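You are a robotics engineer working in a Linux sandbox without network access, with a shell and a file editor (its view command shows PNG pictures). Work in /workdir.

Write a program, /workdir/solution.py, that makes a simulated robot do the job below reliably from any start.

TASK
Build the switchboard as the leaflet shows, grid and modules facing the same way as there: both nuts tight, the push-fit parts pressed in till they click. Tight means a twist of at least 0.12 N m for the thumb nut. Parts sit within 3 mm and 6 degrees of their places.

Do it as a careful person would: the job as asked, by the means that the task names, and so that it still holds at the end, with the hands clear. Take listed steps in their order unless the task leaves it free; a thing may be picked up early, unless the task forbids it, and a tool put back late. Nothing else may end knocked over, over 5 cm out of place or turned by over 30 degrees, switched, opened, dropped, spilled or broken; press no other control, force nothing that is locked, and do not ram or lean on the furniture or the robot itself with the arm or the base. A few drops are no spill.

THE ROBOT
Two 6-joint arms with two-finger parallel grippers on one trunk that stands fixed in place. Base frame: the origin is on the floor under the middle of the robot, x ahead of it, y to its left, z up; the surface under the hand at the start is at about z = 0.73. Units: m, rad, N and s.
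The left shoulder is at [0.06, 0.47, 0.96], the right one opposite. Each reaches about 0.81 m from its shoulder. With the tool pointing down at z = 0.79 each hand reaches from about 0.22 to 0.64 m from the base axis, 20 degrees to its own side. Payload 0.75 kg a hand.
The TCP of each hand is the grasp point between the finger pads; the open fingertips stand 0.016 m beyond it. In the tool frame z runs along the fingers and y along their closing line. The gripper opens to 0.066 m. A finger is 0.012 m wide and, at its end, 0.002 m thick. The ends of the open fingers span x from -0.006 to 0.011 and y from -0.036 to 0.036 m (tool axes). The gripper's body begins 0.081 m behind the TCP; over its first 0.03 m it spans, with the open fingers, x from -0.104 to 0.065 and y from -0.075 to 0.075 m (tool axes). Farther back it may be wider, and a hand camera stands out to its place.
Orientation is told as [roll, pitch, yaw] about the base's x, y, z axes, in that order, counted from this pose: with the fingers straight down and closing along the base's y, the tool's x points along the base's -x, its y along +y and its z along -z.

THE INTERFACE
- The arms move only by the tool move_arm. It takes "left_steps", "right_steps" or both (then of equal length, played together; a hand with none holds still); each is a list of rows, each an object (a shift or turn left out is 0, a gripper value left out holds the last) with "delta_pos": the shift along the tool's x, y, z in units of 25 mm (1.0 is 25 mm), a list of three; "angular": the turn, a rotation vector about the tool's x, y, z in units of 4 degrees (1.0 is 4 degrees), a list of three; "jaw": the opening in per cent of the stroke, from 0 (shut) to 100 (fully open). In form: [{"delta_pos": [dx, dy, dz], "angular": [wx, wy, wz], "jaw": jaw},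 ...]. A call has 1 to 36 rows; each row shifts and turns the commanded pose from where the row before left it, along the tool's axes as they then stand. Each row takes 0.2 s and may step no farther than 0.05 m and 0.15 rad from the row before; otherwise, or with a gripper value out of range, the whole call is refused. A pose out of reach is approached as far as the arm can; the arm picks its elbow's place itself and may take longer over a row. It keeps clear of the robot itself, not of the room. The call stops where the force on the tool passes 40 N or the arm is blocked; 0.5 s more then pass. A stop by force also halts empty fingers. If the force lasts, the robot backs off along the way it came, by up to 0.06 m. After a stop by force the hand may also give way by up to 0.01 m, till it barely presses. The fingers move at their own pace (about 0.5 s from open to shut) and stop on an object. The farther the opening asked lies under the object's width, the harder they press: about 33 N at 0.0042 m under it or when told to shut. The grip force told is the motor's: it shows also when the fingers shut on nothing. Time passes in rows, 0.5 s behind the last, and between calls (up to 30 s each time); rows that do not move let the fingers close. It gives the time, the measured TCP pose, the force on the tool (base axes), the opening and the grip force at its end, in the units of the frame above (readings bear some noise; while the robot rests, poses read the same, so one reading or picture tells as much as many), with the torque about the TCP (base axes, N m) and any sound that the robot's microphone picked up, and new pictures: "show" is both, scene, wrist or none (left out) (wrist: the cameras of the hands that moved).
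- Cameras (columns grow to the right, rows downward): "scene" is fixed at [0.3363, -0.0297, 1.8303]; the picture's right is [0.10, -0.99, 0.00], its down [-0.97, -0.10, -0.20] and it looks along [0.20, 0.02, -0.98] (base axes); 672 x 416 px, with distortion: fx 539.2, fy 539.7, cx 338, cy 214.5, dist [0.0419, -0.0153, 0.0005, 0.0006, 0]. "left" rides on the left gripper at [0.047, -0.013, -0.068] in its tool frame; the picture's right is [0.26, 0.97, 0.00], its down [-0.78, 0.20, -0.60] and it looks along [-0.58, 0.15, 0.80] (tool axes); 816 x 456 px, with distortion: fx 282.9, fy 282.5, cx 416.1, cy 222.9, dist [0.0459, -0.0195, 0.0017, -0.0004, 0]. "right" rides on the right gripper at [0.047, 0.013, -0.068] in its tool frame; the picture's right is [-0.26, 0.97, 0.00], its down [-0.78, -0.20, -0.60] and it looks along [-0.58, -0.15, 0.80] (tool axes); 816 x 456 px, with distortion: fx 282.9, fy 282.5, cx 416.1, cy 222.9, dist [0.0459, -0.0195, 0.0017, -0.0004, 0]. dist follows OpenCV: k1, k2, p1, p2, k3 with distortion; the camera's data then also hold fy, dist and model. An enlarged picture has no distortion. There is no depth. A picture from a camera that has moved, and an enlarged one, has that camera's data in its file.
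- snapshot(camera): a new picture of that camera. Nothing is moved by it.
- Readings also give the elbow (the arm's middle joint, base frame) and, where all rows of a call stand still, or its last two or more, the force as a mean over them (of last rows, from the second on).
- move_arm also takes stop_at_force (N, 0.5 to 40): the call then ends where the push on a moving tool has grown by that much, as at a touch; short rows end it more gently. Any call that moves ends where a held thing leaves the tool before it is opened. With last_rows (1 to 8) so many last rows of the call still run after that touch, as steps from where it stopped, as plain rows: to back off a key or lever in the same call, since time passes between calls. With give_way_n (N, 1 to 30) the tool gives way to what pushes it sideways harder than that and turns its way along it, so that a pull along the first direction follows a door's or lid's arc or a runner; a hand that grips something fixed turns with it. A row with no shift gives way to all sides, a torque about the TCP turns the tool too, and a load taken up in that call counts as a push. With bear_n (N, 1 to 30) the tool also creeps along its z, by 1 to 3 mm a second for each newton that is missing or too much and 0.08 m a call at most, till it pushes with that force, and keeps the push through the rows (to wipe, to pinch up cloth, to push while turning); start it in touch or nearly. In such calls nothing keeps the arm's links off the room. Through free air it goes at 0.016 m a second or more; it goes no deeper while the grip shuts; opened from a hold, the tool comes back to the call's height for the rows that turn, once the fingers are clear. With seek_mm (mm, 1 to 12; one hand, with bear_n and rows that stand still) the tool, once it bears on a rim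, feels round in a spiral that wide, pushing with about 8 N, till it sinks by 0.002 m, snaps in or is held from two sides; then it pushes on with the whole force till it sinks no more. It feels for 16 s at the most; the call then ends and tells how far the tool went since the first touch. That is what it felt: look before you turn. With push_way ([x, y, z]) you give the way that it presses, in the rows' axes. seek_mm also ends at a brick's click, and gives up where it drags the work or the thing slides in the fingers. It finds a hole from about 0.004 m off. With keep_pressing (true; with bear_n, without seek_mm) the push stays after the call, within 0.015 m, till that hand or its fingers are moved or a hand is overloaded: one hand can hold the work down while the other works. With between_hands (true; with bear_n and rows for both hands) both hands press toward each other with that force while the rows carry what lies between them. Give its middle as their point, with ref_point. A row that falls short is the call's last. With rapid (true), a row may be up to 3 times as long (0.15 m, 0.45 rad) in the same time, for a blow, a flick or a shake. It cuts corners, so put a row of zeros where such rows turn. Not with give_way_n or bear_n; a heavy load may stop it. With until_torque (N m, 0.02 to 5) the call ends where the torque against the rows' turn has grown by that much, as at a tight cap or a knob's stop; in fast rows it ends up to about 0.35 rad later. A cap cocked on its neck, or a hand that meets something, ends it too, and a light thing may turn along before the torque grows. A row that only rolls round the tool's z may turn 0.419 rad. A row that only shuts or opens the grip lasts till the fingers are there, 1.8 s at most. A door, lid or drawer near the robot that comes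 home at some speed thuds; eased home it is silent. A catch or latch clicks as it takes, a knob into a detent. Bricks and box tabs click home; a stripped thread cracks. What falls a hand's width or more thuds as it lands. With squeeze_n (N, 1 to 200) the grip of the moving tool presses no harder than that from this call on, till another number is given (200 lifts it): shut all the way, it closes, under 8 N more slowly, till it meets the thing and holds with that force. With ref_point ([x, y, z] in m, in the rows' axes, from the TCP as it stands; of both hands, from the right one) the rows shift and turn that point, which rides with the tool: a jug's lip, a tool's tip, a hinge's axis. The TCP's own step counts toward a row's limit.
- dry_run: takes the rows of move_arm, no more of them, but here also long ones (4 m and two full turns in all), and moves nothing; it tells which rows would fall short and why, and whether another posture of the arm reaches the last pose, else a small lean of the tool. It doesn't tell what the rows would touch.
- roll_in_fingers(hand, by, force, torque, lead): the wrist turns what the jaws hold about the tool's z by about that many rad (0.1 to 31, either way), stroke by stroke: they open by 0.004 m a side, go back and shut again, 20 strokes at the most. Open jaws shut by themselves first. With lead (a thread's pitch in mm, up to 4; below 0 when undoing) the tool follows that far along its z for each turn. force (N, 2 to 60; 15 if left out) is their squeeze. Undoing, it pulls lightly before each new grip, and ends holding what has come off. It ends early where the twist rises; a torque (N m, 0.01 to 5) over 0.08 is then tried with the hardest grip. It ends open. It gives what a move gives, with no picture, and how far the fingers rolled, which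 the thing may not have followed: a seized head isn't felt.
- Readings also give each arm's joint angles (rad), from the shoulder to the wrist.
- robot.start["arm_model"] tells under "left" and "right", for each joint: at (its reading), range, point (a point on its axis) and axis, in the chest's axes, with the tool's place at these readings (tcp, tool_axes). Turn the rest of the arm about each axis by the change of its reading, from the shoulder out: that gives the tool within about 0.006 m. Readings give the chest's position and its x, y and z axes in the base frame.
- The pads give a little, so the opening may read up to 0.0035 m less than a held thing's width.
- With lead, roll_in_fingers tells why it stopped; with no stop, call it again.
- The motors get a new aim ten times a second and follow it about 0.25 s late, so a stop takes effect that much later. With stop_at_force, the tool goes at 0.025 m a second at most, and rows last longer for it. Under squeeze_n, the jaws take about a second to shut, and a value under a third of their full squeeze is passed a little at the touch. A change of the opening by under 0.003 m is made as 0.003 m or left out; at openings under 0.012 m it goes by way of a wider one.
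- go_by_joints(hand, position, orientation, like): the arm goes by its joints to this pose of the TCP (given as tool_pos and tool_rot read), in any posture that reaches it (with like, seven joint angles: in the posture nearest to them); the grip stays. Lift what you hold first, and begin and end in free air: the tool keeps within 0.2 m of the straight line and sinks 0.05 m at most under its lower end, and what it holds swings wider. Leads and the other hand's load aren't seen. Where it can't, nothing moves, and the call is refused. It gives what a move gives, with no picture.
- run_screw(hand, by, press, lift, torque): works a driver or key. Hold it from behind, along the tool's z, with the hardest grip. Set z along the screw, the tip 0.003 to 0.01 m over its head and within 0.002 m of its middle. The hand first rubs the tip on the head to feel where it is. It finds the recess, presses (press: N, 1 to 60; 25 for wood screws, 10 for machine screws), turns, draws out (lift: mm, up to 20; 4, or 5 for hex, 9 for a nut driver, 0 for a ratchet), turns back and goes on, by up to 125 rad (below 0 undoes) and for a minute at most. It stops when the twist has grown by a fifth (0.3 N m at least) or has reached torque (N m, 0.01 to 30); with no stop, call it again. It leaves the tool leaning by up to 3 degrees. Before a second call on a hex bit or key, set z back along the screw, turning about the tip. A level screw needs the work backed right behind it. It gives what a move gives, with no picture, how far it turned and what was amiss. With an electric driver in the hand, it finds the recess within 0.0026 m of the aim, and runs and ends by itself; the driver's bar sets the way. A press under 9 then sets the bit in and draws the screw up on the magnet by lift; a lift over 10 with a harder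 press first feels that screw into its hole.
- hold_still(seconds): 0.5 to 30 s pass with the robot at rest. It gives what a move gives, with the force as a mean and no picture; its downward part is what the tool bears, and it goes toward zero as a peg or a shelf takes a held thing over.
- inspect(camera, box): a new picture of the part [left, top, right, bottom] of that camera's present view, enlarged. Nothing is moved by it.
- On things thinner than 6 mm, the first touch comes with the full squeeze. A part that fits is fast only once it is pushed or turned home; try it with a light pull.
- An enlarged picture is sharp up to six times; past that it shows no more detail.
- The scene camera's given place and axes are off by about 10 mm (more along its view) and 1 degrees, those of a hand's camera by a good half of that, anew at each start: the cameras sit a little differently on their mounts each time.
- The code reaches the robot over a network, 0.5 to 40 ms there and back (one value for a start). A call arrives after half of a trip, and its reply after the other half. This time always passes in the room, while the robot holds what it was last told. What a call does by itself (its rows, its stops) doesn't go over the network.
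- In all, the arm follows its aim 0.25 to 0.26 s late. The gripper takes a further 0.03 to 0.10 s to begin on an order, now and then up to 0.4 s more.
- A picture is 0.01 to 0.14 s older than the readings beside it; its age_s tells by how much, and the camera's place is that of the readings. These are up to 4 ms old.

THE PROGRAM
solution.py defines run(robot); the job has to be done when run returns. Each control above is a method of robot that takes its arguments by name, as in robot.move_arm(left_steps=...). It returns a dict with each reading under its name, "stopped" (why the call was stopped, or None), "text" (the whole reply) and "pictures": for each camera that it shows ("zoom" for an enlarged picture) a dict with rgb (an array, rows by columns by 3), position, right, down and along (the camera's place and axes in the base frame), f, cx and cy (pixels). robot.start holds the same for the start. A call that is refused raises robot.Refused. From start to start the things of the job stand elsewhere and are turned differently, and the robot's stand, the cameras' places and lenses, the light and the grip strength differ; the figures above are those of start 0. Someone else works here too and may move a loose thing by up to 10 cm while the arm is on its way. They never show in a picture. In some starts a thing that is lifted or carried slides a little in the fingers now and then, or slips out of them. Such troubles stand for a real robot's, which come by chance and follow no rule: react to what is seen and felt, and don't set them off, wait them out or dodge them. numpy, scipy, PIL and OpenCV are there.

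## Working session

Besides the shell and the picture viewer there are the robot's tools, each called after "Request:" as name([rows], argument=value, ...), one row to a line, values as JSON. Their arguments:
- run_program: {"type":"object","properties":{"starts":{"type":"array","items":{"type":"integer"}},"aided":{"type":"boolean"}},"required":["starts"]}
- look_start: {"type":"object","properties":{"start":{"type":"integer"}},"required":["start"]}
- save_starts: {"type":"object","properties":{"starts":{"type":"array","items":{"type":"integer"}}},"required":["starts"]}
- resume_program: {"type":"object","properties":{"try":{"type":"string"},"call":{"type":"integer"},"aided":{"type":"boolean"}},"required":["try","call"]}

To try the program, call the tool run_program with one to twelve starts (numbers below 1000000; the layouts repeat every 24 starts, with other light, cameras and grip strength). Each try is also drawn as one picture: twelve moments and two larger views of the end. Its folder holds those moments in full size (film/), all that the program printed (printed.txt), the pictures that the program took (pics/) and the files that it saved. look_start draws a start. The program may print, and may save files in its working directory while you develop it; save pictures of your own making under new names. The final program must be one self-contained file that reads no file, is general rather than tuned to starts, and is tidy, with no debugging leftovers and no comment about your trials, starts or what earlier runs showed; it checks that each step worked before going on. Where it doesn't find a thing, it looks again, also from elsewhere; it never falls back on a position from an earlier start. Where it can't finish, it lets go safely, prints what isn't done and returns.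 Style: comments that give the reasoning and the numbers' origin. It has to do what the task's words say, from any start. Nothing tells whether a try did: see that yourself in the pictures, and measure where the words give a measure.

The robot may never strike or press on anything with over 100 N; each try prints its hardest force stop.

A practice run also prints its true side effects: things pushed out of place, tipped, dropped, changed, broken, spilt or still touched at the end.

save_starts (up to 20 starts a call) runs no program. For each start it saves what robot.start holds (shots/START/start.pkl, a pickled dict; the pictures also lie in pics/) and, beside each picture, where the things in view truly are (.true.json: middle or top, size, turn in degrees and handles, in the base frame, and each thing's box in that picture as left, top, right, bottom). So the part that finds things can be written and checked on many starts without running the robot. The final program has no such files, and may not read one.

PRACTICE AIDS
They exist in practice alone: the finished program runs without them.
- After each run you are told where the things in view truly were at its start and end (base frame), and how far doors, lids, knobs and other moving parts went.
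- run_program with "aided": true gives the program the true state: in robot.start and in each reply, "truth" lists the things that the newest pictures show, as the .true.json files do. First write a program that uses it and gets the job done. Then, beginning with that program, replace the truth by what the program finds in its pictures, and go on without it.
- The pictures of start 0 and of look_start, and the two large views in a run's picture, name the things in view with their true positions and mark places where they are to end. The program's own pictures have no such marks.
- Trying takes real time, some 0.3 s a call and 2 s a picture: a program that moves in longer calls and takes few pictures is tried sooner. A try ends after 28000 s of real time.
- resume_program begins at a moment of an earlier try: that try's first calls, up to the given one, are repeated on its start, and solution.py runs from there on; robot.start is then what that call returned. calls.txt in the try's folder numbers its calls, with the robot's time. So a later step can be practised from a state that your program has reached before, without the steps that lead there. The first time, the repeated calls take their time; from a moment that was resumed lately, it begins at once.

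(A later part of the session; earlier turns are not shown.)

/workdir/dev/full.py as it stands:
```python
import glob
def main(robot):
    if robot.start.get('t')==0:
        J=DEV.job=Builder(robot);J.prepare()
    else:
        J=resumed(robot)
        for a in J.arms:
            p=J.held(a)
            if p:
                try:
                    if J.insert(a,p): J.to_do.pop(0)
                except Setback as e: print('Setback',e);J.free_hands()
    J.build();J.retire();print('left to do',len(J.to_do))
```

```bash
cd /workdir && cat src/70_build.py src/90_run.py src/50_grasp.py
```

```text
# --------------------------------------------------------------------------------------
# Building.
# --------------------------------------------------------------------------------------

# Heights over its seat (mm): where a part meets its socket, and how far the hand brings it down. A nut
# meets its thread at 5; under 4.5 the fingers that hold the cover would stand on the modules.
HEIGHTS = {"grid": (15, 0.5), "nut": (11, 6), "cover": (4, 6), "knob": (8, 0),
           **dict.fromkeys(BARS, (5.8, 0)), **dict.fromkeys(MODULES, (12, 0))}
WOUND = 2.8  # rad that the wrist can roll either way
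TIGHT = 0.19  # N m, as a mean of three readings: the 0.12 that are asked, 0.04 of the wrist's own friction, and a margin


class Builder(Hands):
    def base_of(self, part):
        """The part that this one is fitted into."""
        kind = "grid" if part.kind in MODULES | {"cover"} else "regulator" if part.kind == "knob" else "case"
        return next(other for other in self.parts if other.kind == kind)

    def home_of(self, part):
        base = self.base_of(part)
        return base.T @ inv(base.seat) @ self.seat_of(part)

    def height_of(self, part):
        return part.p[2] - self.home_of(part)[2, 3]

    def insert(self, arm, part):
        """Brings the held part into its socket and lets go; True if that is all that it needs."""
        base, (entry, depth) = self.base_of(part), np.array(HEIGHTS[part.kind]) * MM
        facing = min(turns_of(part.kind, np.eye(4)), key=lambda F: strain(arm, self.home_of(part) @ F @ inv(part.local)))

        def over(height):
            return raised(self.home_of(part), height) @ facing @ inv(part.local)

        def misfit():
            """Looks, and gives how far the part's corners are beside their places."""
            self.verify(arm, base, self.regard(arm, part))
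            if part.kind in ROUND:
                return norm((part.p - self.home_of(part)[:3, 3])[:2])
            foot = part.shape.hull * (1, 1, 0)
            return np.abs(apply(inv(self.home_of(part)) @ part.T, foot) - foot)[:, :2].max()

        def on_rim():
            misfit()
            return self.height_of(part) > entry - 2 * MM

        self.travel(arm, over(entry + 30 * MM))
        arm.clicked = False
        misfit()
        arm.follow(arm.line(over(entry + 9 * MM), 8 * MM))
        misfit()
        for attempt in range(4):
            for count in range(8):
                arm.land(over(depth if depth > entry else entry + 3.5 * MM))
                # The sockets leave 0.5 mm a side, and their rounded edges lead a little more.
                if misfit() < (0.45 + 0.08 * count) * MM:
                    break
            if depth > entry:
                break
            arm.land(over(entry - 4 * MM), run_up=False)
            if on_rim():
                arm.regain()
                arm.rub((2.5 + attempt / 2) * MM, part.p)
                arm.regain()
                if on_rim():
                    continue
            arm.follow(arm.line(over(depth), 3 * MM))
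            break
        else:
            raise Setback(f"the {part.kind} stays on the rim of its socket")
        if depth == 0:
            self.click(arm, part)
        arm.regain()
        part.seat, part.fallen = self.seat_of(part), False
        self.withdraw(arm, part, arm.clicked or part is self.grid)
        return arm.clicked or part is self.grid and self.height_of(part) < 1.5 * MM

    def withdraw(self, arm, part, home):
        """Leaves a part in the case, at home or above it; the touch may have shifted the case a little."""
        part.put(self.base_of(part), self.home_of(part), spread_of((0.6, 0.6, 0.2), (0.1, 0.1, 0.4)))
        if not home:
            part.put(part.parent, raised(part.T, (5 if part.kind == "nut" else 2) * MM), spread_of((0.6, 0.6, 2), 1))
        self.case.doubt(on_table(2, 1))
        self.let_go(arm, 6 * MM)
        arm.grip(50 * MM)
        self.expect(arm, part)

    def click(self, arm, part):
        """Presses harder and harder; push fits take up to 25 N, and the robot stops at 40."""
        for force in range(0, 33, 4):
            if arm.clicked or arm.force[2] > 33 or not arm.push(force, part.p):
                break

    def press(self, part):
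        """Presses a part home with both fingertips, near the edges of its top where it has no controls."""
        _, arm, grasp = self.fitting_holds(part)[0]
        facing = min(turns_of(part.kind, np.eye(4)), key=lambda F: strain(arm, part.T @ F @ grasp.T))
        points = apply(grasp.T, hand_points(0))
        top = facing @ raised(grasp.T, part.shape.solids[0].corners[:, 2].max() - points[:, 2].min())
        self.travel(arm, raised(part.T @ top, 15 * MM), grasp.width - 7 * MM)
        self.expect(arm, part)
        arm.clicked = False
        arm.reach(raised(part.T @ top, 3 * MM), 1 * MM)
        arm.land(part.T @ top, run_up=False)
        arm.rub(5 * MM, part.p)
        self.click(arm, part)
        arm.regain()
        arm.follow(arm.line(raised(arm.goal, 5 * MM)))
        self.withdraw(arm, part, arm.clicked)
        # Silent under the full push, it is either held up by a rim or was home already.
        if not arm.clicked and self.height_of(part) > 0.8 * MM:
            raise Setback(f"the {part.kind} did not click")

    def tighten(self, nut):
        """Runs a nut down in strokes of nearly a turn, about seven of them, and then tightens it."""
        arm = min(self.arms, key=lambda a: norm(nut.p - a.stand.p))

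        def astride(wrist, inward=0.0):
            T = pose(self.home_of(nut)[:3, 3] + UP * (3.5 * MM + TIP[2]), DOWN)
            return T @ pose(R=rz(wrist - arm.sign * arm.angles_for(T)[5])) @ pose((-inward, 0, 0))

        def straddle(T):
            if arm.miss(T) > 1.3 * MM and not arm.reach(T, 0.8 * MM):
                raise Setback("the fingers did not get round the nut")
            arm.regain()

        def release():
            arm.grip(30 * MM, squeeze_n=200)
            self.case.doubt(on_table(1.5, 1))
            nut.doubt(spread_of((0, 0, 0.6), 0))
            self.expect(arm, nut)

        self.travel(arm, raised(astride(-WOUND), 20 * MM), 30 * MM)
        self.expect(arm, nut)
        snug = tight = False
        for _ in range(14):
            if snug or self.height_of(nut) < 0.15 * MM:
                # The wrist's axis runs near the pads' edge; under the full twist the nut needs their middle.
                straddle(astride(min(arm.sign * arm.aim[5], WOUND - 0.8), 2.5 * MM))
                tight = self.twist(arm)
                release()
                if tight:
                    break
            straddle(astride(arm.sign * arm.aim[5]))
            arm.roll(-WOUND - arm.sign * arm.aim[5])
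            straddle(astride(-WOUND))
            # A light grip lets the pads slip before the fast stroke could strip the thread.
            arm.grip(0, squeeze_n=16)
            snug = not arm.roll(2 * WOUND, 0.4 if self.height_of(nut) > 1.3 * MM else 0.2, until_torque=0.06)
            release()
        self.let_go(arm, 0)
        if not tight or self.height_of(nut) > 1.5 * MM:
            raise Setback("the nut did not come tight on the grid")

    def twist(self, arm):
        """Turns a nut in small steps with the full grip; a seated one resists by about 1 N m a radian."""
        arm.grip(0, squeeze_n=200)
        torques = []
        # The pads slip over the knurl's corners and bite again on its flats; under 13 mm they are sliding off.
        while len(torques) < 15 and sum(torques[-3:]) < 3 * TIGHT and arm.gap > 13 * MM:
            arm.roll(0.05)
            torques.append(arm.torque[2])
        return sum(torques[-3:]) >= 3 * TIGHT

    def advance(self):
        """Does the leaflet's next step, or one thing that has to come before it."""
        for part in self.loose():
            if part.fallen:
                return self.move_aside([part])
        kind, seat = self.to_do[0]
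        part = next((part for part in self.known() if part.seat is seat), None)
        done = False
        if part is None:
            parts = [part for part in self.known() if part.kind == kind and part.parent is None]
            if not parts or self.case.lost or self.case.missed:
                raise Setback(f"the {'case' if parts else kind} is not to be seen")
            for large in self.case, parts[0]:
                if large.kind in LARGE and self.is_far(large):
                    others = self.in_the_way(large)
                    return self.move_aside(others) if others else self.pull_in(large)
            options = [(hold, part) for part in parts for hold in self.holds(part, self.fitting_holds(part))[:1]]
            hold, part = min(options, key=lambda option: option[0].cost, default=(None, None))
            if not hold or hold.cost > 5:
                return self.move_aside(parts)
            self.pick(part, hold)
            done = self.insert(hold.arm, part)
        if not done:
            part.tries += 1
            # A part that will not go home is taken out and put in anew; nuts and cover stay while they are in place.
            if part.tries > 2 and (kind not in ("nut", "cover") or part.missed):
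                return part.mislay()
            (self.tighten if kind == "nut" else self.press)(part)
        self.to_do.pop(0)

    def free_hands(self):
        """After a setback: lifts the hands clear, and sets down what they still hold."""
        for arm in self.arms:
            part = self.held(arm)
            if part and arm.gap > self.gripped - 4 * MM:
                arm.follow(arm.line(raised(arm.goal, 30 * MM), 8 * MM))
                hold = Hold(0, arm, Grasp(inv(part.local), arm.gap, arm.gap + 12 * MM, 0))
                self.set_down(arm, part, self.spot_for(part, [hold])[1])
            elif arm not in self.parked:
                if part:
                    part.mislay()
                self.let_go(arm, 6 * MM)

    def prepare(self):
        self.survey()
        for arm in self.arms:
            self.calibrate(arm)

    def take_stock(self):
        """Surveys the table, and looks more closely and from elsewhere for what has fallen or is lost."""
        self.survey()
        for part in self.parts:
            if part.guesses or part.lost and part.fallen and not part.sought:
                self.examine(part)
        if any(part.lost and (not part.sought or part.kind in ("case", self.to_do[0][0])) for part in self.parts):
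            self.scout()
        for part in self.parts:
            part.sought = part.lost

    def build(self):
        """Works through the leaflet; a step is given up after ten setbacks or thirty moves."""
        moves, setback = 0, False
        while self.to_do and self.setbacks < 10 and moves < 30:
            steps = len(self.to_do)
            try:
                if setback:
                    self.free_hands()
                self.take_stock()
                self.advance()
                setback = False
            except Setback as error:
                print(f"Setback: {error}.")
                setback = True
            moves, self.setbacks = (moves + 1, self.setbacks + setback) if len(self.to_do) == steps else (0, 0)

    def retire(self):
        """Leaves the hands empty and clear of the work."""
        try:
            if self.to_do:
                self.free_hands()
            for arm in self.arms:
                self.park(arm)
        except (Setback, self.robot.Refused) as error:
            print(f"The hands could not be cleared: {error}.")



def run(robot):
    builder = Builder(robot)
    try:
        builder.prepare()
        builder.build()
    except (Setback, robot.Refused) as error:
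        print(f"Stopped: {error}.")
    finally:
        builder.retire()
    print("Not done: " + ", ".join(kind for kind, _ in builder.to_do) if builder.to_do else "The switchboard is built.")
# --------------------------------------------------------------------------------------
# Grasps. The pads always lie flat on two faces; the tool may lean about its closing line,
# which lengthens the arm's reach without tilting the part.
# --------------------------------------------------------------------------------------

Grasp = collections.namedtuple("Grasp", "T width opening cost")


# The rail, the bracket behind it and the hand camera (mm, tool frame), each with 5 mm to spare.
HAND_BODY = MM * np.vstack([lattice((-30, -80, -105), (38, 80, -68), 14), lattice((-115, -28, -140), (-55, 28, -90), 14),
                            lattice((35, -28, -92), (68, 28, -60), 14)])


def hand_points(gap):
    """Points on the hand's surface, in the tool's frame."""
    share = np.linspace(0, 1, 16)[:, None, None] ** 1.5
    tip = np.array([(x, y, 16) for x in (-1.2, 3.8, 8.8) for y in (0, 2)])
    root = np.array([(x, y, -44) for x in (-22, 3, 28) for y in (4, 22)])
    finger = (tip + share * (root - tip)).reshape(-1, 3) * MM + (0, gap / 2, 0)
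    return np.vstack([finger, finger * (1, -1, 1), HAND_BODY])


def tool_at(tip, yaw, lean=0.0):
    R = rz(yaw) @ ry(lean) @ DOWN
    return pose(np.asarray(tip, float) - R @ TIP, R)


@functools.lru_cache(maxsize=None)
def grasps_of(kind, to_fit):
    """Grasps in the part's frame. In the case there is room for the fingers only along y."""
    size = SHAPES[kind].high - SHAPES[kind].low
    if kind in ("nut", "knob"):
        height, ways = 3.0, [(yaw, size[0]) for yaw in range(0, 360, 30)]
    else:
        height, width = {"grid": (5.5, 14 * MM), "cover": (17.5, 24.4 * MM)}.get(kind, (20.0 if kind in MODULES else 8.0, size[1]))
        ways = [(0, width), (180, width)]
        if not to_fit and size[0] < STROKE - 5 * MM:
            ways += [(90, size[0]), (270, size[0])]
    found = []
    for (yaw, width), lean in itertools.product(ways, range(-36, 37, 6)):
        # Leaning lowers a corner of the 10 mm tip; the pad's middle, 4 mm up, stays over the part's.
        slant = np.sin(lean * DEG)
        tip = rz(yaw * DEG) @ (-4 * slant, 0, height + 3 * abs(slant)) * MM
        found.append(Grasp(tool_at(tip, yaw * DEG, lean * DEG), width, min(width + 10 * MM, STROKE), (lean / 20) ** 2 + (width > 50 * MM)))
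    return found


@functools.lru_cache(maxsize=None)
def tumbling_grasps(kind):
    """Grasps from all sides. Taken leaning one way and set down leaning the other, a part is turned over."""
    shape, found = SHAPES[kind], []
    middle = 21 * MM * UP if kind in MODULES else shape.middle
    half = shape.solids[0].corners.max(0) - middle
    closings = [rz(yaw * DEG) for yaw in range(0, 360, 30 if kind in ROUND else 90)] + [rx(np.pi / 2), rx(-np.pi / 2)]
    for closing, lean in itertools.product(closings, np.arange(0, 360, 7.5)):
        R = closing @ ry(lean * DEG) @ DOWN
        # The tips go 13 mm past the part's surface, but not beyond its middle.
        tip = middle - R[:, 2] * max(0.0, 1 / (np.abs(R[:, 2]) / half).max() - 13 * MM)
        a, b = (1 - shape.cast(tip - 3 * MM * R[:, 2] + way, -way[None])[0][0] for way in (R[:, 1], -R[:, 1]))
        if a + b < STROKE - 5 * MM:
            T = pose(tip + R[:, 1] * (a - b) / 2 - R @ TIP, R)
            found.append(Grasp(T, a + b, min(a + b + 12 * MM, STROKE), 3 + (a + b > 50 * MM)))
    return found


def sides_up(kind, grasp):
    """The directions in the part that can point up while it stands on the table in this grasp."""
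    across, along = grasp.T[:3, 1], grasp.T[:3, 2]
    axes = rz(np.arctan2(across[1], across[0]) * (kind in ROUND and abs(across[2]) < 0.5)).T
    # Beyond 53 degrees of lean the hand camera would touch the table.
    return [tuple(up.round(6) + 0.0) for up in np.vstack([axes, -axes]) if abs(up @ across) < 0.3 and -up @ along > 0.6]


def short_of(T, distance):
    """The tool's pose so far back along the steepest way on which the fingers pass a part."""
    return pose(distance * unit(UP - T[2, 1] * T[:3, 1])) @ T
```

```bash
cd /workdir && cat src/40_arm.py src/30_chart.py
```

```text
# --------------------------------------------------------------------------------------
# The arms. Lengths and joint ranges are those of robot.start["arm_model"].
# --------------------------------------------------------------------------------------

UPPER_ARM, ELBOW_BEND, FOREARM, HAND = np.hypot(0.05955, 0.3), np.arctan2(0.05955, 0.3), 0.3, 0.1997
# Kept off the joints' stops, and off the straight elbow and wrist where a joint loses its say.
LOWEST, HIGHEST = np.array([[-1.6, -0.8, 0.5, -1.5, 0.25, -2.95], [1.6, 1.18, 2.7, 1.5, 2.1, 2.95]])
STIFFNESS = np.array([400, 230, 650, 45, 180, 10])  # N m/rad, from readings while pressing on the table
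STROKE = 0.066
DOWN = np.diag([-1.0, 1, -1])
TIP = np.array([3.8, 0, 16]) * MM  # midway between the fingertips, in the tool's frame


class Setback(Exception):
    """A step did not come out as it should; it is worth looking again and retrying."""


class Joints(Frame):
    """The tool as seen from the shoulder; its six errors are the zero points of the joints."""

    def __init__(self, chart, stand, sign):
        self.sign, self.zeros, self.angles, self.rest = sign, np.zeros(6), np.zeros(6), np.eye(4)
        super().__init__(chart, stand, np.eye(4), np.array([0.012, 0.012, 0.015, 0.04, 0.05, 0.03]))

    def forward(self, q):
        """The tool's pose, and each joint's axis with a point on it."""
        upper = rz(self.sign * q[0]) @ ry(q[1])
        fore = upper @ ry(q[2]) @ rz(self.sign * q[3])
        R = fore @ ry(q[4]) @ rz(self.sign * q[5])
        elbow = UPPER_ARM * (upper @ ry(ELBOW_BEND))[:, 2]
        wrist = elbow + FOREARM * fore[:, 2]
        axes = [self.sign * UP, upper[:, 1], upper[:, 1], self.sign * fore[:, 2], fore[:, 1], self.sign * R[:, 2]]
        return pose(wrist + HAND * R[:, 2], R), np.array(axes), np.array([0 * UP, 0 * UP, elbow, wrist, wrist, wrist])

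    def backward(self, T):
        """The angles for a pose or an array of poses, elbow up; beyond reach the elbow comes out straight."""
        x, y, z = np.moveaxis(T[..., :3, 3] - HAND * T[..., :3, 2], -1, 0)
        swing = np.arctan2(y, x)
        bend = np.arccos(np.clip((x * x + y * y + z * z - UPPER_ARM ** 2 - FOREARM ** 2) / (2 * UPPER_ARM * FOREARM), -1, 1))
        rise = np.arctan2(np.hypot(x, y), z) - np.arctan2(FOREARM * np.sin(bend), UPPER_ARM + FOREARM * np.cos(bend))
        # The tool's three axes as seen along the forearm's own three.
        ahead, left, up = np.moveaxis(T[..., :3, :3], (-2, -1), (0, 1))
        out, side = np.cos(swing) * ahead + np.sin(swing) * left, np.cos(swing) * left - np.sin(swing) * ahead
        c, s = np.cos(rise + bend), np.sin(rise + bend)
        under, along = c * out - s * up, s * out + c * up
        return np.stack([self.sign * swing, rise - ELBOW_BEND, bend + ELBOW_BEND, self.sign * np.arctan2(side[2], under[2]),
                         np.arccos(np.clip(along[2], -1, 1)), self.sign * np.arctan2(along[1], -along[0])], -1)

    def read(self, angles, T):
        # The angles are rounded more coarsely than the pose; `rest` makes up the difference.
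        self.angles, self.rest = angles, inv(self.forward(angles)[0]) @ T
        self.correct(np.zeros(6))

    def own_slopes(self, about):
        _, axes, points = self.forward(self.angles + self.zeros)
        stand = self.parent.T
        axes = axes @ stand[:3, :3].T
        return np.c_[np.cross(axes, about - apply(stand, points)), axes].T

    def correct(self, change):
        self.zeros = self.zeros + change
        self.local = self.forward(self.angles + self.zeros)[0] @ self.rest


class Arm:
    """Moves the tool to true poses, allowing for what the chart knows and for the joints' friction."""

    def __init__(self, robot, chart, side):
        self.robot, self.side, self.sign = robot, side, 1.0 if side == "right" else -1.0
        self.shoulder = pose((0.06, -0.47 * self.sign, 0.96))
        self.stand = Frame(chart, None, self.shoulder, spread_of((7, 4, 4), 0.5))
        self.joints = Joints(chart, self.stand, self.sign)
        self.tool = Frame(chart, self.joints, np.eye(4), np.zeros(6))
        self.clicked = False  # a push fit was heard to snap, and not to pop out again
        self.take(robot.start)
        self.mount = inv(self.reading) @ Picture(robot.start["pictures"][side]).T
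        self.camera = Frame(chart, self.tool, self.tool.T @ self.mount, np.zeros(6))
        self.regain()

    def take(self, reply):
        def value(name):
            return np.array(reply[f"{self.side}_{name}"], float)
        self.reply = reply
        heard = str(reply.get("heard", ""))
        if "snap" in heard or "pop" in heard:
            self.clicked = heard.rfind("snap") > heard.rfind("pop")
        self.reading = pose(value("tool_pos"), Rotation.from_euler("xyz", value("tool_rot")).as_matrix() @ DOWN)
        self.force, self.torque, self.gap = value("force"), value("torque"), float(value("finger_gap"))
        # The third of the seven angles belongs to no joint.
        self.joints.read(np.delete(value("joint angles"), 2), inv(self.shoulder) @ self.reading)
        # The encoders count in steps of 1.5 mrad, which leaves this much open at each new pose.
        self.tool.put(self.joints, self.joints.T, spread_of(0.35, 0.08))
        self.tool.shape = finger_shape(round(self.gap, 4))

    @property
    def angles(self):
        return self.angles_for(self.tool.T)

    def angles_for(self, T):
        return self.joints.backward(inv(self.stand.T) @ T)

    def pose_for(self, angles):
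        return self.stand.T @ self.joints.forward(angles)[0]

    def margin(self, T):
        """How far (rad) the joints are from their limits in this pose; below 0 it is out of reach."""
        q = self.angles_for(T)
        return np.minimum(q - LOWEST, HIGHEST - q).min(-1)

    def order_for(self, angles):
        """The angles to command so that the joints come to rest at these true ones."""
        self.way = np.clip(self.way + (angles - self.aim) / 0.002, -1, 1)
        self.aim, self.wanted = angles, None
        # Fitted to readings (mrad): shoulder and elbow sag under the arm's weight, and friction,
        # which grows with that load, stops each joint short on the side that it comes from.
        upper, fore = np.sin(angles[1] + ELBOW_BEND), np.sin(angles[1] + angles[2])
        sag = np.array([0, 1.3 + 19.6 * upper + 11.5 * fore, 0.5 + 8.2 * fore, 0, 0, 0])
        friction = np.array([2.7, 2.6 + 14.1 * upper + 8.3 * fore, 4 + 4.6 * fore, 3.2, 4.2, 3.7])
        return angles - self.joints.zeros + (self.way * friction - sag) / 1000

    def set_joints(self, angles):
        """A short move by the joints. It repeats to 0.3 mm, where rows end up to 1 mm off."""
        order = self.order_for(angles)
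        self.command = self.shoulder @ self.joints.forward(order)[0]
        turned = Rotation.from_matrix(self.command[:3, :3] @ DOWN).as_euler("xyz")
        try:
            self.take(self.robot.go_by_joints(hand=self.side, position=self.command[:3, 3].tolist(),
                                              orientation=turned.tolist(), like=np.insert(order, 2, 0).tolist()))
        except self.robot.Refused as refusal:
            self.aim, self.command = self.angles, self.reading
            raise Setback(f"the {self.side} arm cannot go there") from refusal

    def rest(self):
        """The joints creep on for 0.3 s after a move, and pictures are up to 0.14 s old."""
        self.take(self.robot.hold_still(seconds=0.5))

    def regain(self):
        """Commands the pose that the tool has. Rows add to the command, which is unknown after a stop."""
        self.aim, self.way, self.trim = self.angles, np.zeros(6), np.zeros(6)
        self.set_joints(self.aim)

    def rows_to(self, order):
        """Rows from the commanded pose to that of new angles, within the limits of 0.05 m and 0.15 rad."""
        before, self.command = self.command, self.shoulder @ self.joints.forward(order)[0]
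        step = inv(before) @ self.command
        n = int(max(norm(step[:3, 3]) / 0.048, norm(turn_of(step)) / 0.145)) + 1
        each = turn_of(step) / n
        return [{"delta_pos": (turn(-each * k) @ step[:3, 3] / n / 0.025).tolist(), "angular": (each / (4 * DEG)).tolist()}
                for k in range(n)]

    def send(self, rows, gap=None, **options):
        """Plays rows; False if they were cut short."""
        if gap is not None:
            rows[0] = dict(rows[0], jaw=float(np.clip(100 * gap / STROKE, 0, 100)))
        for first in range(0, len(rows), 36):
            self.take(self.robot.move_arm(**{f"{self.side}_steps": rows[first:first + 36]}, **options))
            if self.reply["stopped"] or "out of reach" in self.reply["text"]:
                self.regain()
                return False
        return True

    def follow(self, poses, gap=None, **options):
        return self.send([row for T in poses for row in self.rows_to(self.order_for(self.angles_for(T)))], gap, **options)

    def grip(self, gap, **options):
        return self.send([{}], gap, **options)

    @property
    def goal(self):
        return self.pose_for(self.aim)

    def line(self, T, step=20 * MM, start=None):
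        """Poses on the straight way to T, slowing down toward its end."""
        start = self.goal if start is None else start
        twist = twist_of(T @ inv(start), start[:3, 3])
        n = int(1.3 * max(norm(twist[:3]) / step, norm(twist[3:]) / 0.1)) + 1
        return [twist_pose(twist * (1 - (1 - k / n) ** 1.5), start[:3, 3]) @ start for k in range(1, n + 1)]

    def arc(self, start, end, step):
        """Poses between two others by turning the joints evenly, at a steady height of the tips."""
        a, b = self.angles_for(start), self.angles_for(end)
        low, high = apply(start, TIP)[2], apply(end, TIP)[2]
        n = int(1.3 * max(norm(end[:3, 3] - start[:3, 3]) / step, np.abs(b - a).max() / 0.16)) + 1
        shares = [0.5 * k / n + 0.25 - 0.25 * np.cos(np.pi * k / n) for k in range(1, n + 1)]
        poses = [self.pose_for(a + share * (b - a)) for share in shares]
        return [raised(T, max(0.0, low + share * (high - low) - apply(T, TIP)[2])) for T, share in zip(poses, shares)]

    def miss(self, T):
        """How far the tool is from T, as the way that a point 30 mm from the tips has yet to go."""
        twist = twist_of(T @ inv(self.tool.T), apply(T, TIP))
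        return np.hypot(norm(twist[:3]), 30 * MM * norm(twist[3:]))

    def counted(self, angles):
        """The pose that the encoders give at these true angles."""
        return self.shoulder @ self.joints.forward(angles - self.joints.zeros)[0]

    def land(self, T, run_up=True):
        """Comes down to a pose close by, trimmed by what the joints missed in the landing just before."""
        if self.wanted is not None:
            short = twist_of(self.wanted @ inv(self.counted(self.angles)), apply(self.wanted, TIP))
            # The first miss is mostly bias, the later ones mostly scatter.
            self.trim = np.clip(self.trim + (0.35 if self.trim.any() else 0.6) * short, -spread_of(4, 1), spread_of(4, 1))
        end = self.angles_for(twist_pose(self.trim, apply(T, TIP)) @ T)
        if run_up:
            # Every joint turns at least 4 mrad, so that its friction ends on a known side.
            run = self.angles_for(T) - self.angles_for(raised(T, 4 * MM))
            self.set_joints(end - np.where(run < 0, -1, 1) * np.maximum(np.abs(run), 0.004))
        self.set_joints(end)
        self.rest()
        self.wanted = self.counted(self.angles_for(T))

    def reach(self, T, within):
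        """Lands until the tool is that near to T; False if it stays 2 mm farther off."""
        for count in range(8):
            self.land(T, run_up=count > 0)
            if self.miss(T) < within + 0.4 * MM * max(0, count - 2):
                return True
        return False

    def push(self, force, point, shifts=(0 * UP,)):
        """Commands each joint as far beyond its aim as it takes to bear straight down on a point, also while shifting."""
        aim, goal, beyond = self.aim, self.goal, -force * self.joints.own_slopes(point)[2] / STIFFNESS
        rows = [row for shift in shifts for row in self.rows_to(self.order_for(self.angles_for(pose(shift) @ goal) + beyond))]
        self.aim = aim
        return self.send(rows)

    def rub(self, radius, point):
        """Circles out to this radius under a light touch, so that a part that rests on a rim drops in."""
        self.push(4, point, [rz(k * np.pi / 4)[:, 0] * radius * min(k / 20, 1, (28 - k) / 2) for k in range(29)])

    def roll(self, angle, pace=0.4, **options):
        """Turns the last joint alone, clockwise as seen from above."""
        rows = int(abs(angle) / pace) + 1
        self.command = self.command @ pose(R=rz(angle))
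        self.aim = self.aim + np.r_[np.zeros(5), self.sign * angle]
        return self.send([{"angular": [0, 0, angle / rows / (4 * DEG)]}] * rows, **options)

    def picture(self):
        picture = Picture(self.robot.snapshot(camera=self.side)["pictures"][self.side])
        picture.T = self.camera.T
        return picture


# --------------------------------------------------------------------------------------
# The chart: one Kalman filter over the parts' poses and the errors of arms and cameras.
# Every picture improves all of them, so the motors' readings come to give the true pose.
# --------------------------------------------------------------------------------------

AGREES = 0.47  # a body in its true pose scores 0.6 to 0.9, one that is 9 mm off 0.1 to 0.4


class Frame:
    """An uncertain pose that rides on a parent (None: the table); errors are in its own axes."""

    def __init__(self, chart, parent, T, spread, shape=None):
        self.chart, self.shape = chart, shape
        self.slot = slice(len(chart.P), len(chart.P) + 6)
        chart.frames.append(self)
        chart.P = np.pad(chart.P, (0, 6))
        self.put(parent, T, spread)

    def put(self, parent, T, spread):
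        """Forgets what was known of the frame and sets it at T."""
        self.parent = parent
        self.local = T if parent is None else inv(parent.T) @ T
        self.chart.P[self.slot] = self.chart.P[:, self.slot] = 0
        self.doubt(spread)

    def doubt(self, spread, axes=np.eye(3)):
        """Adds to the frame's uncertainty, along the table's axes or those given."""
        R = np.kron(np.eye(2), self.T[:3, :3].T @ axes)
        self.chart.P[self.slot, self.slot] += R * spread ** 2 @ R.T

    @property
    def T(self):
        return self.local if self.parent is None else self.parent.T @ self.local

    @property
    def p(self):
        return self.T[:3, 3]

    @property
    def body(self):
        return self.shape, self.T

    def own_slopes(self, about):
        T = self.T
        R = T[:3, :3]
        return np.block([[R, np.cross(R.T, about - T[:3, 3]).T], [np.zeros((3, 3)), R]])

    def slopes(self, about):
        """The frame's twist about a point for a unit of each error in the chart."""
        A = np.zeros((6, len(self.chart.P))) if self.parent is None else self.parent.slopes(about)
        A[:, self.slot] = self.own_slopes(about)
        return A

    def correct(self, change):
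        self.local = self.local @ pose(change[:3], turn(change[3:]))


class Chart:
    def __init__(self):
        self.frames, self.P = [], np.zeros((0, 0))

    def tie(self, frame, camera):
        """Notes that the frame was placed by this camera's picture, and so shares the camera's errors."""
        A = frame.slopes(frame.p) - camera.slopes(frame.p)
        H = np.vstack([np.cross(unit(frame.p - camera.p), A[:3].T).T / MM, A[5] / (2 * DEG)])
        PH = self.P @ H.T
        self.P -= PH @ np.linalg.solve(H @ PH + np.eye(4), PH.T)

    def learn(self, picture, camera, frames, hiding=()):
        """Corrects the chart by those frames that agree with the picture; gives each one's score."""
        picture.T = camera.T
        bodies = {frame: frame.body for frame in frames}
        sets = {frame: Edges(picture, *bodies[frame], [bodies[f] for f in frames if f is not frame] + list(hiding))
                for frame in frames}
        sets = {frame: edges for frame, edges in sets.items() if edges.weight.sum() >= 16}
        scores = {}
        while sets:
            A = np.vstack([frame.slopes(edges.about) - camera.slopes(edges.about) for frame, edges in sets.items()])
            PA = self.P @ A.T
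            fit = Fit(list(sets.values()), A @ PA, coarse=True)
            scores.update(zip(sets, fit.scores))
            if min(fit.scores) > AGREES:
                change = PA @ fit.pull
                for frame in self.frames:
                    frame.correct(change[frame.slot])
                self.P -= PA @ fit.gain @ PA.T
                self.P = (self.P + self.P.T) / 2
                picture.T = camera.T
                break
            sets = {frame: edges for frame, edges in sets.items() if scores[frame] > AGREES}
        return scores
```

```bash
cd /workdir && cat sel.sh o.sh ps.sh rs.sh mk.sh; ls runs | tail -8; ./sel.sh 042_start69 1740 1925 | cut -c1-170 | head -120
```

```text
W=${W:-170} ./o.sh runs/$1 | awk -v a=$2 -v b=$3 '$1>=a && $1<=b'
#!/bin/bash
# usage: o.sh [run dir]
d=${1:-$(ls -d runs/* | tail -1)}
sed 's/ dq .*//; s/  */ /g; s/np.float64//g' $d/out.txt | cut -c1-${W:-260}
for d in runs/$1_*; do echo "--- $d"; W=170 ./o.sh $d | grep -E 'PRINT|Error|Refused|real|passed its limit|out of reach' | sed 's/^ //' | cut -d' ' -f1,4- | sed 's/Setback: the/!/; s/ slipped out of the fingers./~/; s/ is not where it was./?/' | grep -v '~' | cut -c1-60 | awk '{k=$0; sub(/^[0-9]+ /,"",k); if(k==p) printf "+"; else printf "|%s",$0; p=k}'; echo; done
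#!/bin/bash
# usage: [X=exp.py] rs.sh RUN_START:CALL[:steps] ...  -> prepares resumed builds
rm -f w/resume.txt
for a in "$@"; do IFS=: read r c n <<< "$a"; f=/workdir/runs/${r/_/_start}/cp_$c.pkl; ls $f; echo $f ${n:-99} >> w/resume.txt; done
./mk.sh ${X:-dev/full.py}
#!/bin/bash
# usage: mk.sh experiment.py
cat src/*.py dev/draw.py dev/harness.py $1 > solution.py && python -m py_compile solution.py && rm -rf __pycache__
041_start70
041_start71
042_start64
042_start65
042_start66
042_start67
042_start68
042_start69
1740 1845.5 r 11 tip [ 331.1 -487.4 138.3] err [ 1.1 2.6 -1.7 0.3 0.1 -0.1] F [ 3.1 0. -0.8] Tz -0.07 gap 66.1
1742 1845.5 look [-0. 0. -0. -0. -0. -0.] cas:82 gri:88 out:98 out:98 reg:85 swi:98 swi:79 swi:98 swi:96 pil:92 fus:93 nut:89 nut:58
1743 1845.5 look [ 0. -0. 0. 0. 0. -0.] cov:88
1744 1845.5 look [-0. 0. -0. -0. -0. -0.] cas:93 gri:94 cov:88 fus:96 kno:95
1745 1845.5 AUDIT ['pilot 6mm 179deg', 'fuse 6mm 180deg']
1745 1845.5 ===== advance 14 cover
1745 1845.5 ## pick cover@(582,-274) right c0.5 lean6 w24
1746 1851.2 r 22 tip [ 582.6 -273.7 62.6] err [ 0.4 0.9 -0.2 0. -0.2 0.4] F [0.3 1.8 1. ] Tz -0.01 gap 40.0
1747 1851.2 look [ 0.1 0.2 0.1 0. -0. -0. ] cov:73
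1748 1852.8 r 4 tip [ 582.5 -273.2 33.9] err [ 0.3 1.4 0.1 0.3 -0.3 0.2] F [1.1 0. 1.2] Tz -0.01 gap 34.0
1749 1852.8 look [ 0.2 0.1 -0.1 0. 0.1 0. ] cov:70
1751 1854.9 land r tip [ 582.3 -273.6 18.6] miss [ 0.2 1. 0.7 0.1 -0.3 0.1] F [1.4 0.4 1.1] trim [0. 0. 0. 0. 0. 0.]
1752 1855.8 r 1 tip [ 582.3 -273.5 18.5] err [ 0.2 1.1 0.7 0.2 -0.2 0.1] F [ 0. -0.6 1.5] Tz -0.05 gap 23.2
1753 1857.1 r 4 tip [ 581.5 -273.6 36.8] err [-0.7 1.1 -1. -0.1 0.4 0.1] F [-0.3 -0.8 -3. ] Tz 0.0 gap 23.2
1754 1857.1 look [ 0. 0. -0. -0. -0. 0.] cov:50 HELD [ 7.2 0.2 34.1 -0.6 6. -180. ]
1754 1857.1 ===== insert
1754 1857.1 ## insert right cover@(581,-275)
1755 1862.9 r 24 tip [347.7 -1.4 88.4] err [-0.5 1.2 -0.1 0.2 -0.1 0.1] F [0.2 0.7 0.2] Tz 0.0 gap 23.2
1756 1862.9 look [ 0. 0.1 0. 0. -0. -0. ] cas:99 gri:17 cov:60 out:91 out:93 reg:74 swi:89 pil:57 fus:90 HELD [ 7.3 0. 34.1 -0.5 6. 179.9]
1756 1862.9 REL cover [-1.5 -0.3 33.9 0.1 0.3 -0. ]
1756 1862.9 look [ 0. 0. -0. 0. -0. 0.] cas:99 gri:17 cov:59 out:91 out:93 reg:74 swi:92 pil:58 fus:91 HELD [ 7.3 0. 34.1 -0.5 6. 179.9]
1757 1865.1 r 4 tip [347.9 -2. 67.7] err [-0.2 0.8 0.1 0.1 -0.1 0. ] F [0.3 0.6 0.4] Tz -0.03 gap 23.2
1758 1865.1 look [ 0. 0.1 0.2 -0. -0. 0. ] cov:61 out:88 out:95 reg:83 swi:92 pil:70 fus:95 HELD [ 7.3 0. 34.1 -0.5 6. 179.9]
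1758 1865.1 REL cover [-0.9 -0.2 13.4 0.2 0. 0.1]
1758 1865.1 look [-0. -0. 0. -0. -0. -0.] cov:60 out:89 out:95 reg:84 swi:92 pil:71 fus:95 HELD [ 7.3 0. 34.1 -0.5 6. 179.9]
1761 1868.4 land r tip [347.1 -2.4 60.7] miss [-1. 0.4 0.2 -0.1 -0. 0.2] F [-0.2 0. 0.2] trim [0. 0. 0. 0. 0. 0.]
1762 1868.4 look [ 0.2 0. 0.1 -0. -0. 0. ] cov:69 out:88 out:97 reg:71 swi:76 pil:62 fus:87 HELD [ 7.1 0.1 34.1 -0.7 6.1 179.6]
1762 1868.4 REL cover [-0.5 -0.8 6.4 0.2 -0.2 -0.2]
1762 1868.4 look [-0. -0. 0. -0. 0. -0.] cov:66 out:88 out:97 reg:71 swi:75 pil:62 fus:88 HELD [ 7. 0.1 34.1 -0.7 6.1 179.6]
1765 1871.7 land r tip [347.5 -2.9 59.6] miss [-0.7 0.1 -0.8 0. 0.2 0.3] F [0.3 1. 0.8] trim [ 0.5 -0.2 -0.2 0.1 0. -0.1]
1766 1871.7 look [ 0.1 0. 0.4 0. -0. -0. ] cov:60 out:88 out:97 reg:77 swi:64 pil:72 fus:91 HELD [ 7. -0.1 34.1 -0.5 6.1 179.7]
1766 1871.7 REL cover [-0.1 -0.4 5.6 -0.3 0.1 0.4]
1766 1871.7 look [-0. -0. 0. 0. 0. -0.] cov:73 out:89 out:97 reg:78 swi:63 pil:72 fus:93 HELD [ 7.1 -0.1 34.1 -0.5 6.1 179.7]
1769 1875.0 land r tip [348.1 -3.1 60.3] miss [ 0.3 -0.1 -0. -0. -0.1 -0.1] F [0.8 0.3 0.3] trim [ 0.7 -0.3 -0.1 0.1 -0. -0.2]
1770 1875.0 look [-0. 0.1 0.1 0. -0. 0. ] cov:84 out:90 out:96 reg:85 swi:90 pil:65 fus:91 HELD [ 7.1 -0. 34.2 -0.5 6.1 179.9]
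1770 1875.0 REL cover [-0. 0.2 5.9 0.1 0. 0.1]
1770 1875.0 look [-0. -0. 0. 0. -0. -0.] cov:76 out:90 out:96 reg:85 swi:90 pil:65 fus:91 HELD [ 7.1 0. 34.2 -0.5 6.1 179.9]
1772 1877.7 move_arm {'squeeze_n': 200} | None | 
1772 1877.7 r 1 tip [347.5 -3.5 60. ] err [-0.5 -0.5 -0.4 -0.2 -0.1 0.2] F [-1.2 -0.6 -1. ] Tz 0.05 gap 29.2
1773 1879.2 r 5 tip [347.9 -2.8 100.4] err [-0.1 0.2 0. -0.2 0. 0. ] F [ 0.2 0.8 -2.2] Tz -0.02 gap 29.2
1774 1880.2 r 1 tip [348.4 -3.2 101. ] err [ 0.3 -0.2 0.5 -0.3 -0.1 0.1] F [-0.6 -0.7 -1.2] Tz -0.02 gap 50.2
1775 1880.2 look [-0. 0. 0.2 -0. 0. -0. ] cov:71 out:92 out:95 reg:87 swi:84 swi:86 swi:84 pil:89 fus:96
1775 1880.2 REL cover [ 0.2 0.2 1.1 -0.5 -0.2 -0.1]
1775 1880.2 TRUTH cover plate [0.342, -0.003, 0.778] -91.0 0 [0.767, 0.789]
1775 1880.2 ## press cover@(347,-4)
1776 1882.2 r 5 tip [348.4 -3.4 75.3] err [ 0.2 1.2 1.2 0.1 -0.2 0.1] F [-0.3 0.3 1.2] Tz 0.03 gap 17.3
1777 1882.2 look [-0. 0.1 0.3 0. 0. 0. ] cov:78 out:93 out:96 reg:90 swi:87 pil:88 fus:86
1777 1882.2 REL cover [ 0.3 0.2 1.2 -0.5 -0.3 -0.1]
1779 1884.3 land r tip [348. -4.1 63. ] miss [-0.2 0.6 0.8 0.1 -0.1 -0. ] F [-1.2 -0.3 1. ] trim [0. 0. 0. 0. 0. 0.]
1782 1886.9 land r tip [348.4 -4.4 62.4] miss [ 0.2 0.3 0.2 0.1 0.1 -0. ] F [0.6 1.4 0.3] trim [ 0.1 -0.4 -0.5 -0.1 0.1 0. ]
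1784 1888.7 land r tip [348.2 -4.6 59.6] miss [-0. 0.1 0.4 0.2 -0. -0.1] F [-0.1 1.2 2.4] trim [ 0. -0.5 -0.6 -0.1 0. 0. ]
1785 1895.0 r 29 tip [350.8 -4.7 59.7] err [ 2.6 0.5 1.1 0.2 -0.3 -0.3] F [3.9 5.5 1.1] Tz -0.01 gap 17.5
1786 1895.7 r 1 tip [350.8 -5.8 59.8] err [ 2.5 -0.6 1.2 0.1 -0.2 -0. ] F [ 2.2 3.9 -0.5] Tz 0.02 gap 17.5
1787 1896.5 r 1 tip [350.7 -5.9 59.5] err [ 2.5 -0.7 0.9 0.2 -0.3 -0. ] F [-1. -2.2 7.2] Tz 0.01 gap 17.5
1788 1897.2 r 1 tip [350.7 -5.9 59.3] err [ 2.5 -0.7 0.7 0.2 -0.3 -0.1] F [-0.4 -2.3 12.5] Tz -0.01 gap 17.5
1789 1897.9 r 1 tip [351. -6. 59.] err [ 2.7 -0.8 0.4 0.2 -0.3 -0.1] F [ 1.2 0. 14.1] Tz -0.01 gap 17.5
1790 1898.6 r 1 tip [351. -5.8 58.6] err [ 2.8 -0.6 -0. 0.4 -0.3 -0.1] F [ 1.8 0.3 24.5] Tz 0.05 gap 17.5
1791 1899.3 r 1 tip [351. -5.9 58.6] err [ 2.7 -0.7 0.1 0.2 -0.4 -0.1] F [-0.2 -1. 21.1] Tz 0.04 gap 17.5
1792 1900.1 r 1 tip [351.1 -5.9 58.5] err [ 2.8 -0.7 -0.1 0.3 -0.3 0. ] F [-0.1 -2.4 23.4] Tz -0.02 gap 17.5
1793 1900.8 r 1 tip [350.9 -5.8 58.5] err [ 2.6 -0.6 -0.1 0.2 -0.3 0. ] F [-0.3 -1.1 26.2] Tz 0.02 gap 17.5
1794 1901.5 r 1 tip [350.8 -5.9 58.5] err [ 2.5 -0.7 -0.1 0.1 -0.3 -0. ] F [-0.7 -1.3 27.8] Tz 0.02 gap 17.5
1796 1903.1 r 1 tip [350.8 -5.7 62.6] err [ 0. 0.2 -0.9 -0.1 0.1 -0.1] F [ 0.6 -0.2 -1.6] Tz 0.02 gap 17.3
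1797 1904.0 move_arm {'squeeze_n': 200} | None | 
1797 1904.0 r 1 tip [352.2 -3.6 67.1] err [ 1.4 2.3 3.6 0.6 -0.3 -0. ] F [ 3.8 4.8 -2. ] Tz -0.01 gap 23.2
1798 1905.6 r 5 tip [350.7 -5.8 103.6] err [-0.1 0.1 0.1 0.3 -0.2 -0.2] F [ 0.8 0.2 -1.8] Tz -0.02 gap 23.2
1799 1906.7 r 1 tip [351. -5.2 105. ] err [ 0.2 0.7 1.5 0.4 -0.2 -0.2] F [ 0.8 2. -2.6] Tz -0.01 gap 50.2
1800 1906.7 look [-0. -0. 0.3 -0. 0. -0. ] cov:69 out:89 out:95 reg:88 swi:92 swi:90 swi:84 pil:88 fus:95
1800 1906.7 REL cover [ 0.2 0.1 1.4 -0.9 -0.3 -0.3]
1800 1906.7 TRUTH cover plate [0.342, -0.003, 0.778] -92.0 0 [0.767, 0.789]
1800 1906.7 PRINT Setback: the cover did not click.
1800 1906.7 ## free_hands
1801 1907.8 move_arm {'squeeze_n': 200} | None | 
1801 1907.8 r 1 tip [352.1 -5.1 108.7] err [ 1.3 0.9 5.2 0.2 -0.4 -0.2] F [ 0. -0.7 -1.8] Tz -0.03 gap 56.2
1802 1909.3 r 5 tip [351.5 -5.5 144. ] err [ 0.7 0.5 0.5 0.1 -0.2 -0. ] F [ 0.7 -0.2 -2.1] Tz 0.0 gap 56.2
1802 1909.3 ===== freed
1802 1909.3 ## survey
1803 1913.2 r 17 tip [ 330. -491. 139.2] err [-0. -1. -0.8 0.2 0.2 -0. ] F [ 3.2 -0.2 -1. ] Tz -0.01 gap 56.2
1805 1913.2 look [-0. -0. 0. 0. -0. 0.] cas:82 cov:61 out:95 out:95 reg:89 swi:96 swi:74 swi:96 swi:93 pil:90 fus:92
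1806 1913.2 look [-0. -0. -0. 0. -0. -0.] cov:73 fus:91 kno:95
1807 1913.2 AUDIT ['pilot 6mm 179deg', 'fuse 6mm 180deg', 'nut 170mm 0deg']
1807 1913.2 ===== advance 14 cover
1807 1913.2 ## press cover@(347,-4)
1808 1918.4 r 20 tip [348.4 -2.7 75.6] err [0.3 1.9 1.2 0.2 0.1 0.1] F [-0.4 1. 1.2] Tz 0.02 gap 17.3
1809 1918.4 look [-0.1 -0. 0.1 -0. 0. 0. ] cov:75 out:92 out:96 reg:89 swi:95 swi:83 pil:87 fus:84
1809 1918.4 REL cover [ 0.4 0.1 1.4 -0.9 -0.4 -0.3]
1811 1920.5 land r tip [347.7 -4.2 62.6] miss [-0.5 0.5 0.3 0.1 0.2 0.2] F [0.3 0.1 1.5] trim [0. 0. 0. 0. 0. 0.]
1813 1922.3 land r tip [347.7 -3.9 59.6] miss [-0.4 0.8 0.3 0.1 0.2 0.2] F [ 0.2 -0.2 2.1] trim [ 0.3 -0.3 -0.2 -0.1 -0.1 -0.1]
1814 1928.6 r 29 tip [350.7 -4.1 59.5] err [ 2.3 0.9 0.4 0.1 -0.5 -0.1] F [4.2 5.9 0.7] Tz -0.05 gap 17.3
1815 1929.5 r 1 tip [351. -5.3 59.7] err [ 2.6 -0.3 0.5 0.1 -0.2 -0.1] F [ 3.1 2.9 -1.8] Tz -0.03 gap 17.3
1816 1930.2 r 1 tip [351. -5.2 59.4] err [ 2.6 -0.2 0.2 0.1 -0.2 0.2] F [ 0.5 -0.3 6.3] Tz 0.0 gap 17.3
1817 1930.9 r 1 tip [351.1 -5.3 59.2] err [ 2.7 -0.3 0.1 0.1 -0.2 0.1] F [-1.9 -2.8 11.7] Tz 0.03 gap 17.3
1818 1931.6 r 1 tip [351.1 -4.9 59. ] err [ 2.7 0.1 -0.2 0.1 -0.2 0.1] F [ 1.9 0.5 19.6] Tz 0.04 gap 17.3
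1819 1932.4 r 1 tip [351.2 -4.8 58.9] err [ 2.8 0.2 -0.3 0.2 -0.2 0.2] F [ 1.8 2.7 22.5] Tz 0.06 gap 17.3
1820 1933.1 r 1 tip [351.3 -4.8 58.9] err [ 2.9 0.2 -0.3 0.2 -0.2 0.2] F [ 0.3 0.9 23.9] Tz 0.01 gap 17.3
1821 1933.8 r 1 tip [351.4 -4.9 58.8] err [ 2.9 0.1 -0.3 0.2 -0.3 0.2] F [-1. -0.7 23.7] Tz 0.01 gap 17.3
1822 1934.6 r 1 tip [351.3 -5. 58.8] err [ 2.8 -0. -0.4 0.2 -0.3 0.2] F [-0.7 -0.9 25.3] Tz 0.01 gap 17.3
1823 1935.3 r 1 tip [351.3 -5. 58.7] err [ 2.9 -0. -0.4 0.2 -0.3 0.2] F [ 1.1 2. 30.9] Tz 0.01 gap 17.3
1825 1936.8 r 1 tip [351.8 -3.9 63.3] err [ 0.5 1.1 -0.4 -0. 0.1 0. ] F [ 0.1 0.1 -1.5] Tz -0.01 gap 17.3
1826 1937.8 move_arm {'squeeze_n': 200} | None | 
1826 1937.8 r 1 tip [351.6 -3.8 64.5] err [ 0.3 1.3 0.8 -0. 0.1 0. ] F [-0.1 0.5 -1.3] Tz -0.03 gap 23.2
1827 1939.3 r 5 tip [351.6 -4.2 103.9] err [ 0.3 0.8 0.2 -0. 0. -0.2] F [ 0.2 0.5 -2.3] Tz 0.02 gap 23.2
1828 1940.2 r 1 tip [352.8 -3. 106.6] err [ 1.4 2. 2.9 0.4 -0.2 -0.2] F [ 1.2 2.1 -0.8] Tz 0.0 gap 50.2
1829 1940.2 look [ 0. -0. 0.2 -0. -0. -0. ] cov:70 out:91 out:95 reg:88 swi:93 swi:94 swi:88 pil:88 fus:93
1829 1940.2 REL cover [ 0.4 0.4 1.3 -1.2 -0. -0.2]
1829 1940.2 TRUTH cover plate [0.342, -0.003, 0.778] -92.0 0 [0.767, 0.789]
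1829 1940.2 PRINT Setback: the cover did not click.
1829 1940.2 ## free_hands
1830 1941.5 move_arm {'squeeze_n': 200} | None | 
1830 1941.5 r 1 tip [353. -3.4 107.5] err [ 1.7 1.6 3.9 0.3 -0.2 -0.1] F [ 2.4 2.6 -0.3] Tz -0.02 gap 56.2
1831 1943.2 r 5 tip [352. -4.6 145.3] err [ 0.6 0.4 1.6 0.2 -0.2 -0.3] F [ 0.5 0.4 -1.6] Tz -0.03 gap 56.2
1831 1943.2 ===== freed
1831 1943.2 ## survey
1832 1947.1 r 17 tip [ 330.5 -488.9 138. ] err [ 0.5 1.1 -2. 0.1 0. -0.1] F [ 2.9 -0.4 0.1] Tz 0.0 gap 56.2
1834 1947.1 look [-0. -0. 0. 0. -0. 0.] cas:86 cov:76 out:98 out:97 reg:87 swi:96 swi:74 swi:96 swi:95 pil:90 fus:92
1835 1947.1 look [-0. -0. -0. 0. -0. -0.] cov:61 fus:94 kno:95
1836 1947.1 AUDIT ['pilot 6mm 179deg', 'fuse 6mm 180deg', 'nut 171mm 0deg']
1836 1947.1 ===== advance 14 cover
1836 1947.1 ## press cover@(347,-4)
1837 1952.3 r 20 tip [347.6 -2.8 74.7] err [-0.8 1.7 0.4 0.4 -0.1 -0. ] F [0.9 0.8 1.6] Tz 0.03 gap 17.3
1838 1952.3 look [-0.1 0. 0.2 -0.1 0. 0. ] cov:78 out:95 out:97 reg:91 swi:93 pil:91 fus:85
```

```bash
cd /workdir && cat dev/full.py w/slip.py w/ld.py | head -230
```

```text
import glob
def main(robot):
    if robot.start.get('t')==0:
        J=DEV.job=Builder(robot);J.prepare()
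    else:
        J=resumed(robot)
        for a in J.arms:
            p=J.held(a)
            if p:
                try:
                    if J.insert(a,p): J.to_do.pop(0)
                except Setback as e: print('Setback',e);J.free_hands()
    J.build();J.retire();print('left to do',len(J.to_do))
_cross=Bench.cross
def cross(J,arm,T,gap=None):
    load=J.held(arm)
    if load and not load.fallen and DEV.rng.random()<DEV.odds.get(load.kind,.12) and DEV.dropped.count(load.kind)<1+(load.kind=='nut'):
        def follow(poses,gap=None):
            del arm.follow
            k=int(DEV.rng.uniform(2,len(poses)-3)) if DEV.rng.random()<.5 else min(len(poses)-1,int(DEV.rng.uniform(3,9)))
            rows=[row for U in poses[:k+3] for row in arm.rows_to(arm.order_for(arm.angles_for(U)))]
            rows[k]=dict(rows[k],jaw=min(100,100*(arm.gap+.008)/STROKE));arm.send(rows);arm.grip(0)
            DEV.dropped.append(load.kind);print('DROP',load.kind,np.round(apply(arm.tool.T,TIP)*1e3));return False
        arm.follow=follow
    return _cross(J,arm,T,gap)
Bench.cross=cross
def main(robot):
    DEV.rng=np.random.default_rng(int(abs(robot.start['left_tool_pos'][0]*1e4+robot.start['pictures']['scene']['f']*100)))
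    DEV.odds={'grid':.4,'cover':.5,'nut':.35,'knob':.5,'red bar':.2,'black bar':.2};DEV.dropped=[]
    J=DEV.job=Builder(robot);J.prepare();J.build();J.retire();print('left to do',len(J.to_do))
import os,sys,glob
os.chdir('/workdir/w')
src=''.join(open(f).read() for f in sorted(glob.glob('/workdir/src/*.py')))+open('/workdir/dev/draw.py').read()+open('/workdir/dev/harness.py').read()
exec(compile(src,'sol','exec'))
print=builtins.print
def cp(run,call): return restore('/workdir/runs/%s/cp_%d.pkl'%(run.replace('_','_start'),call),None)
```

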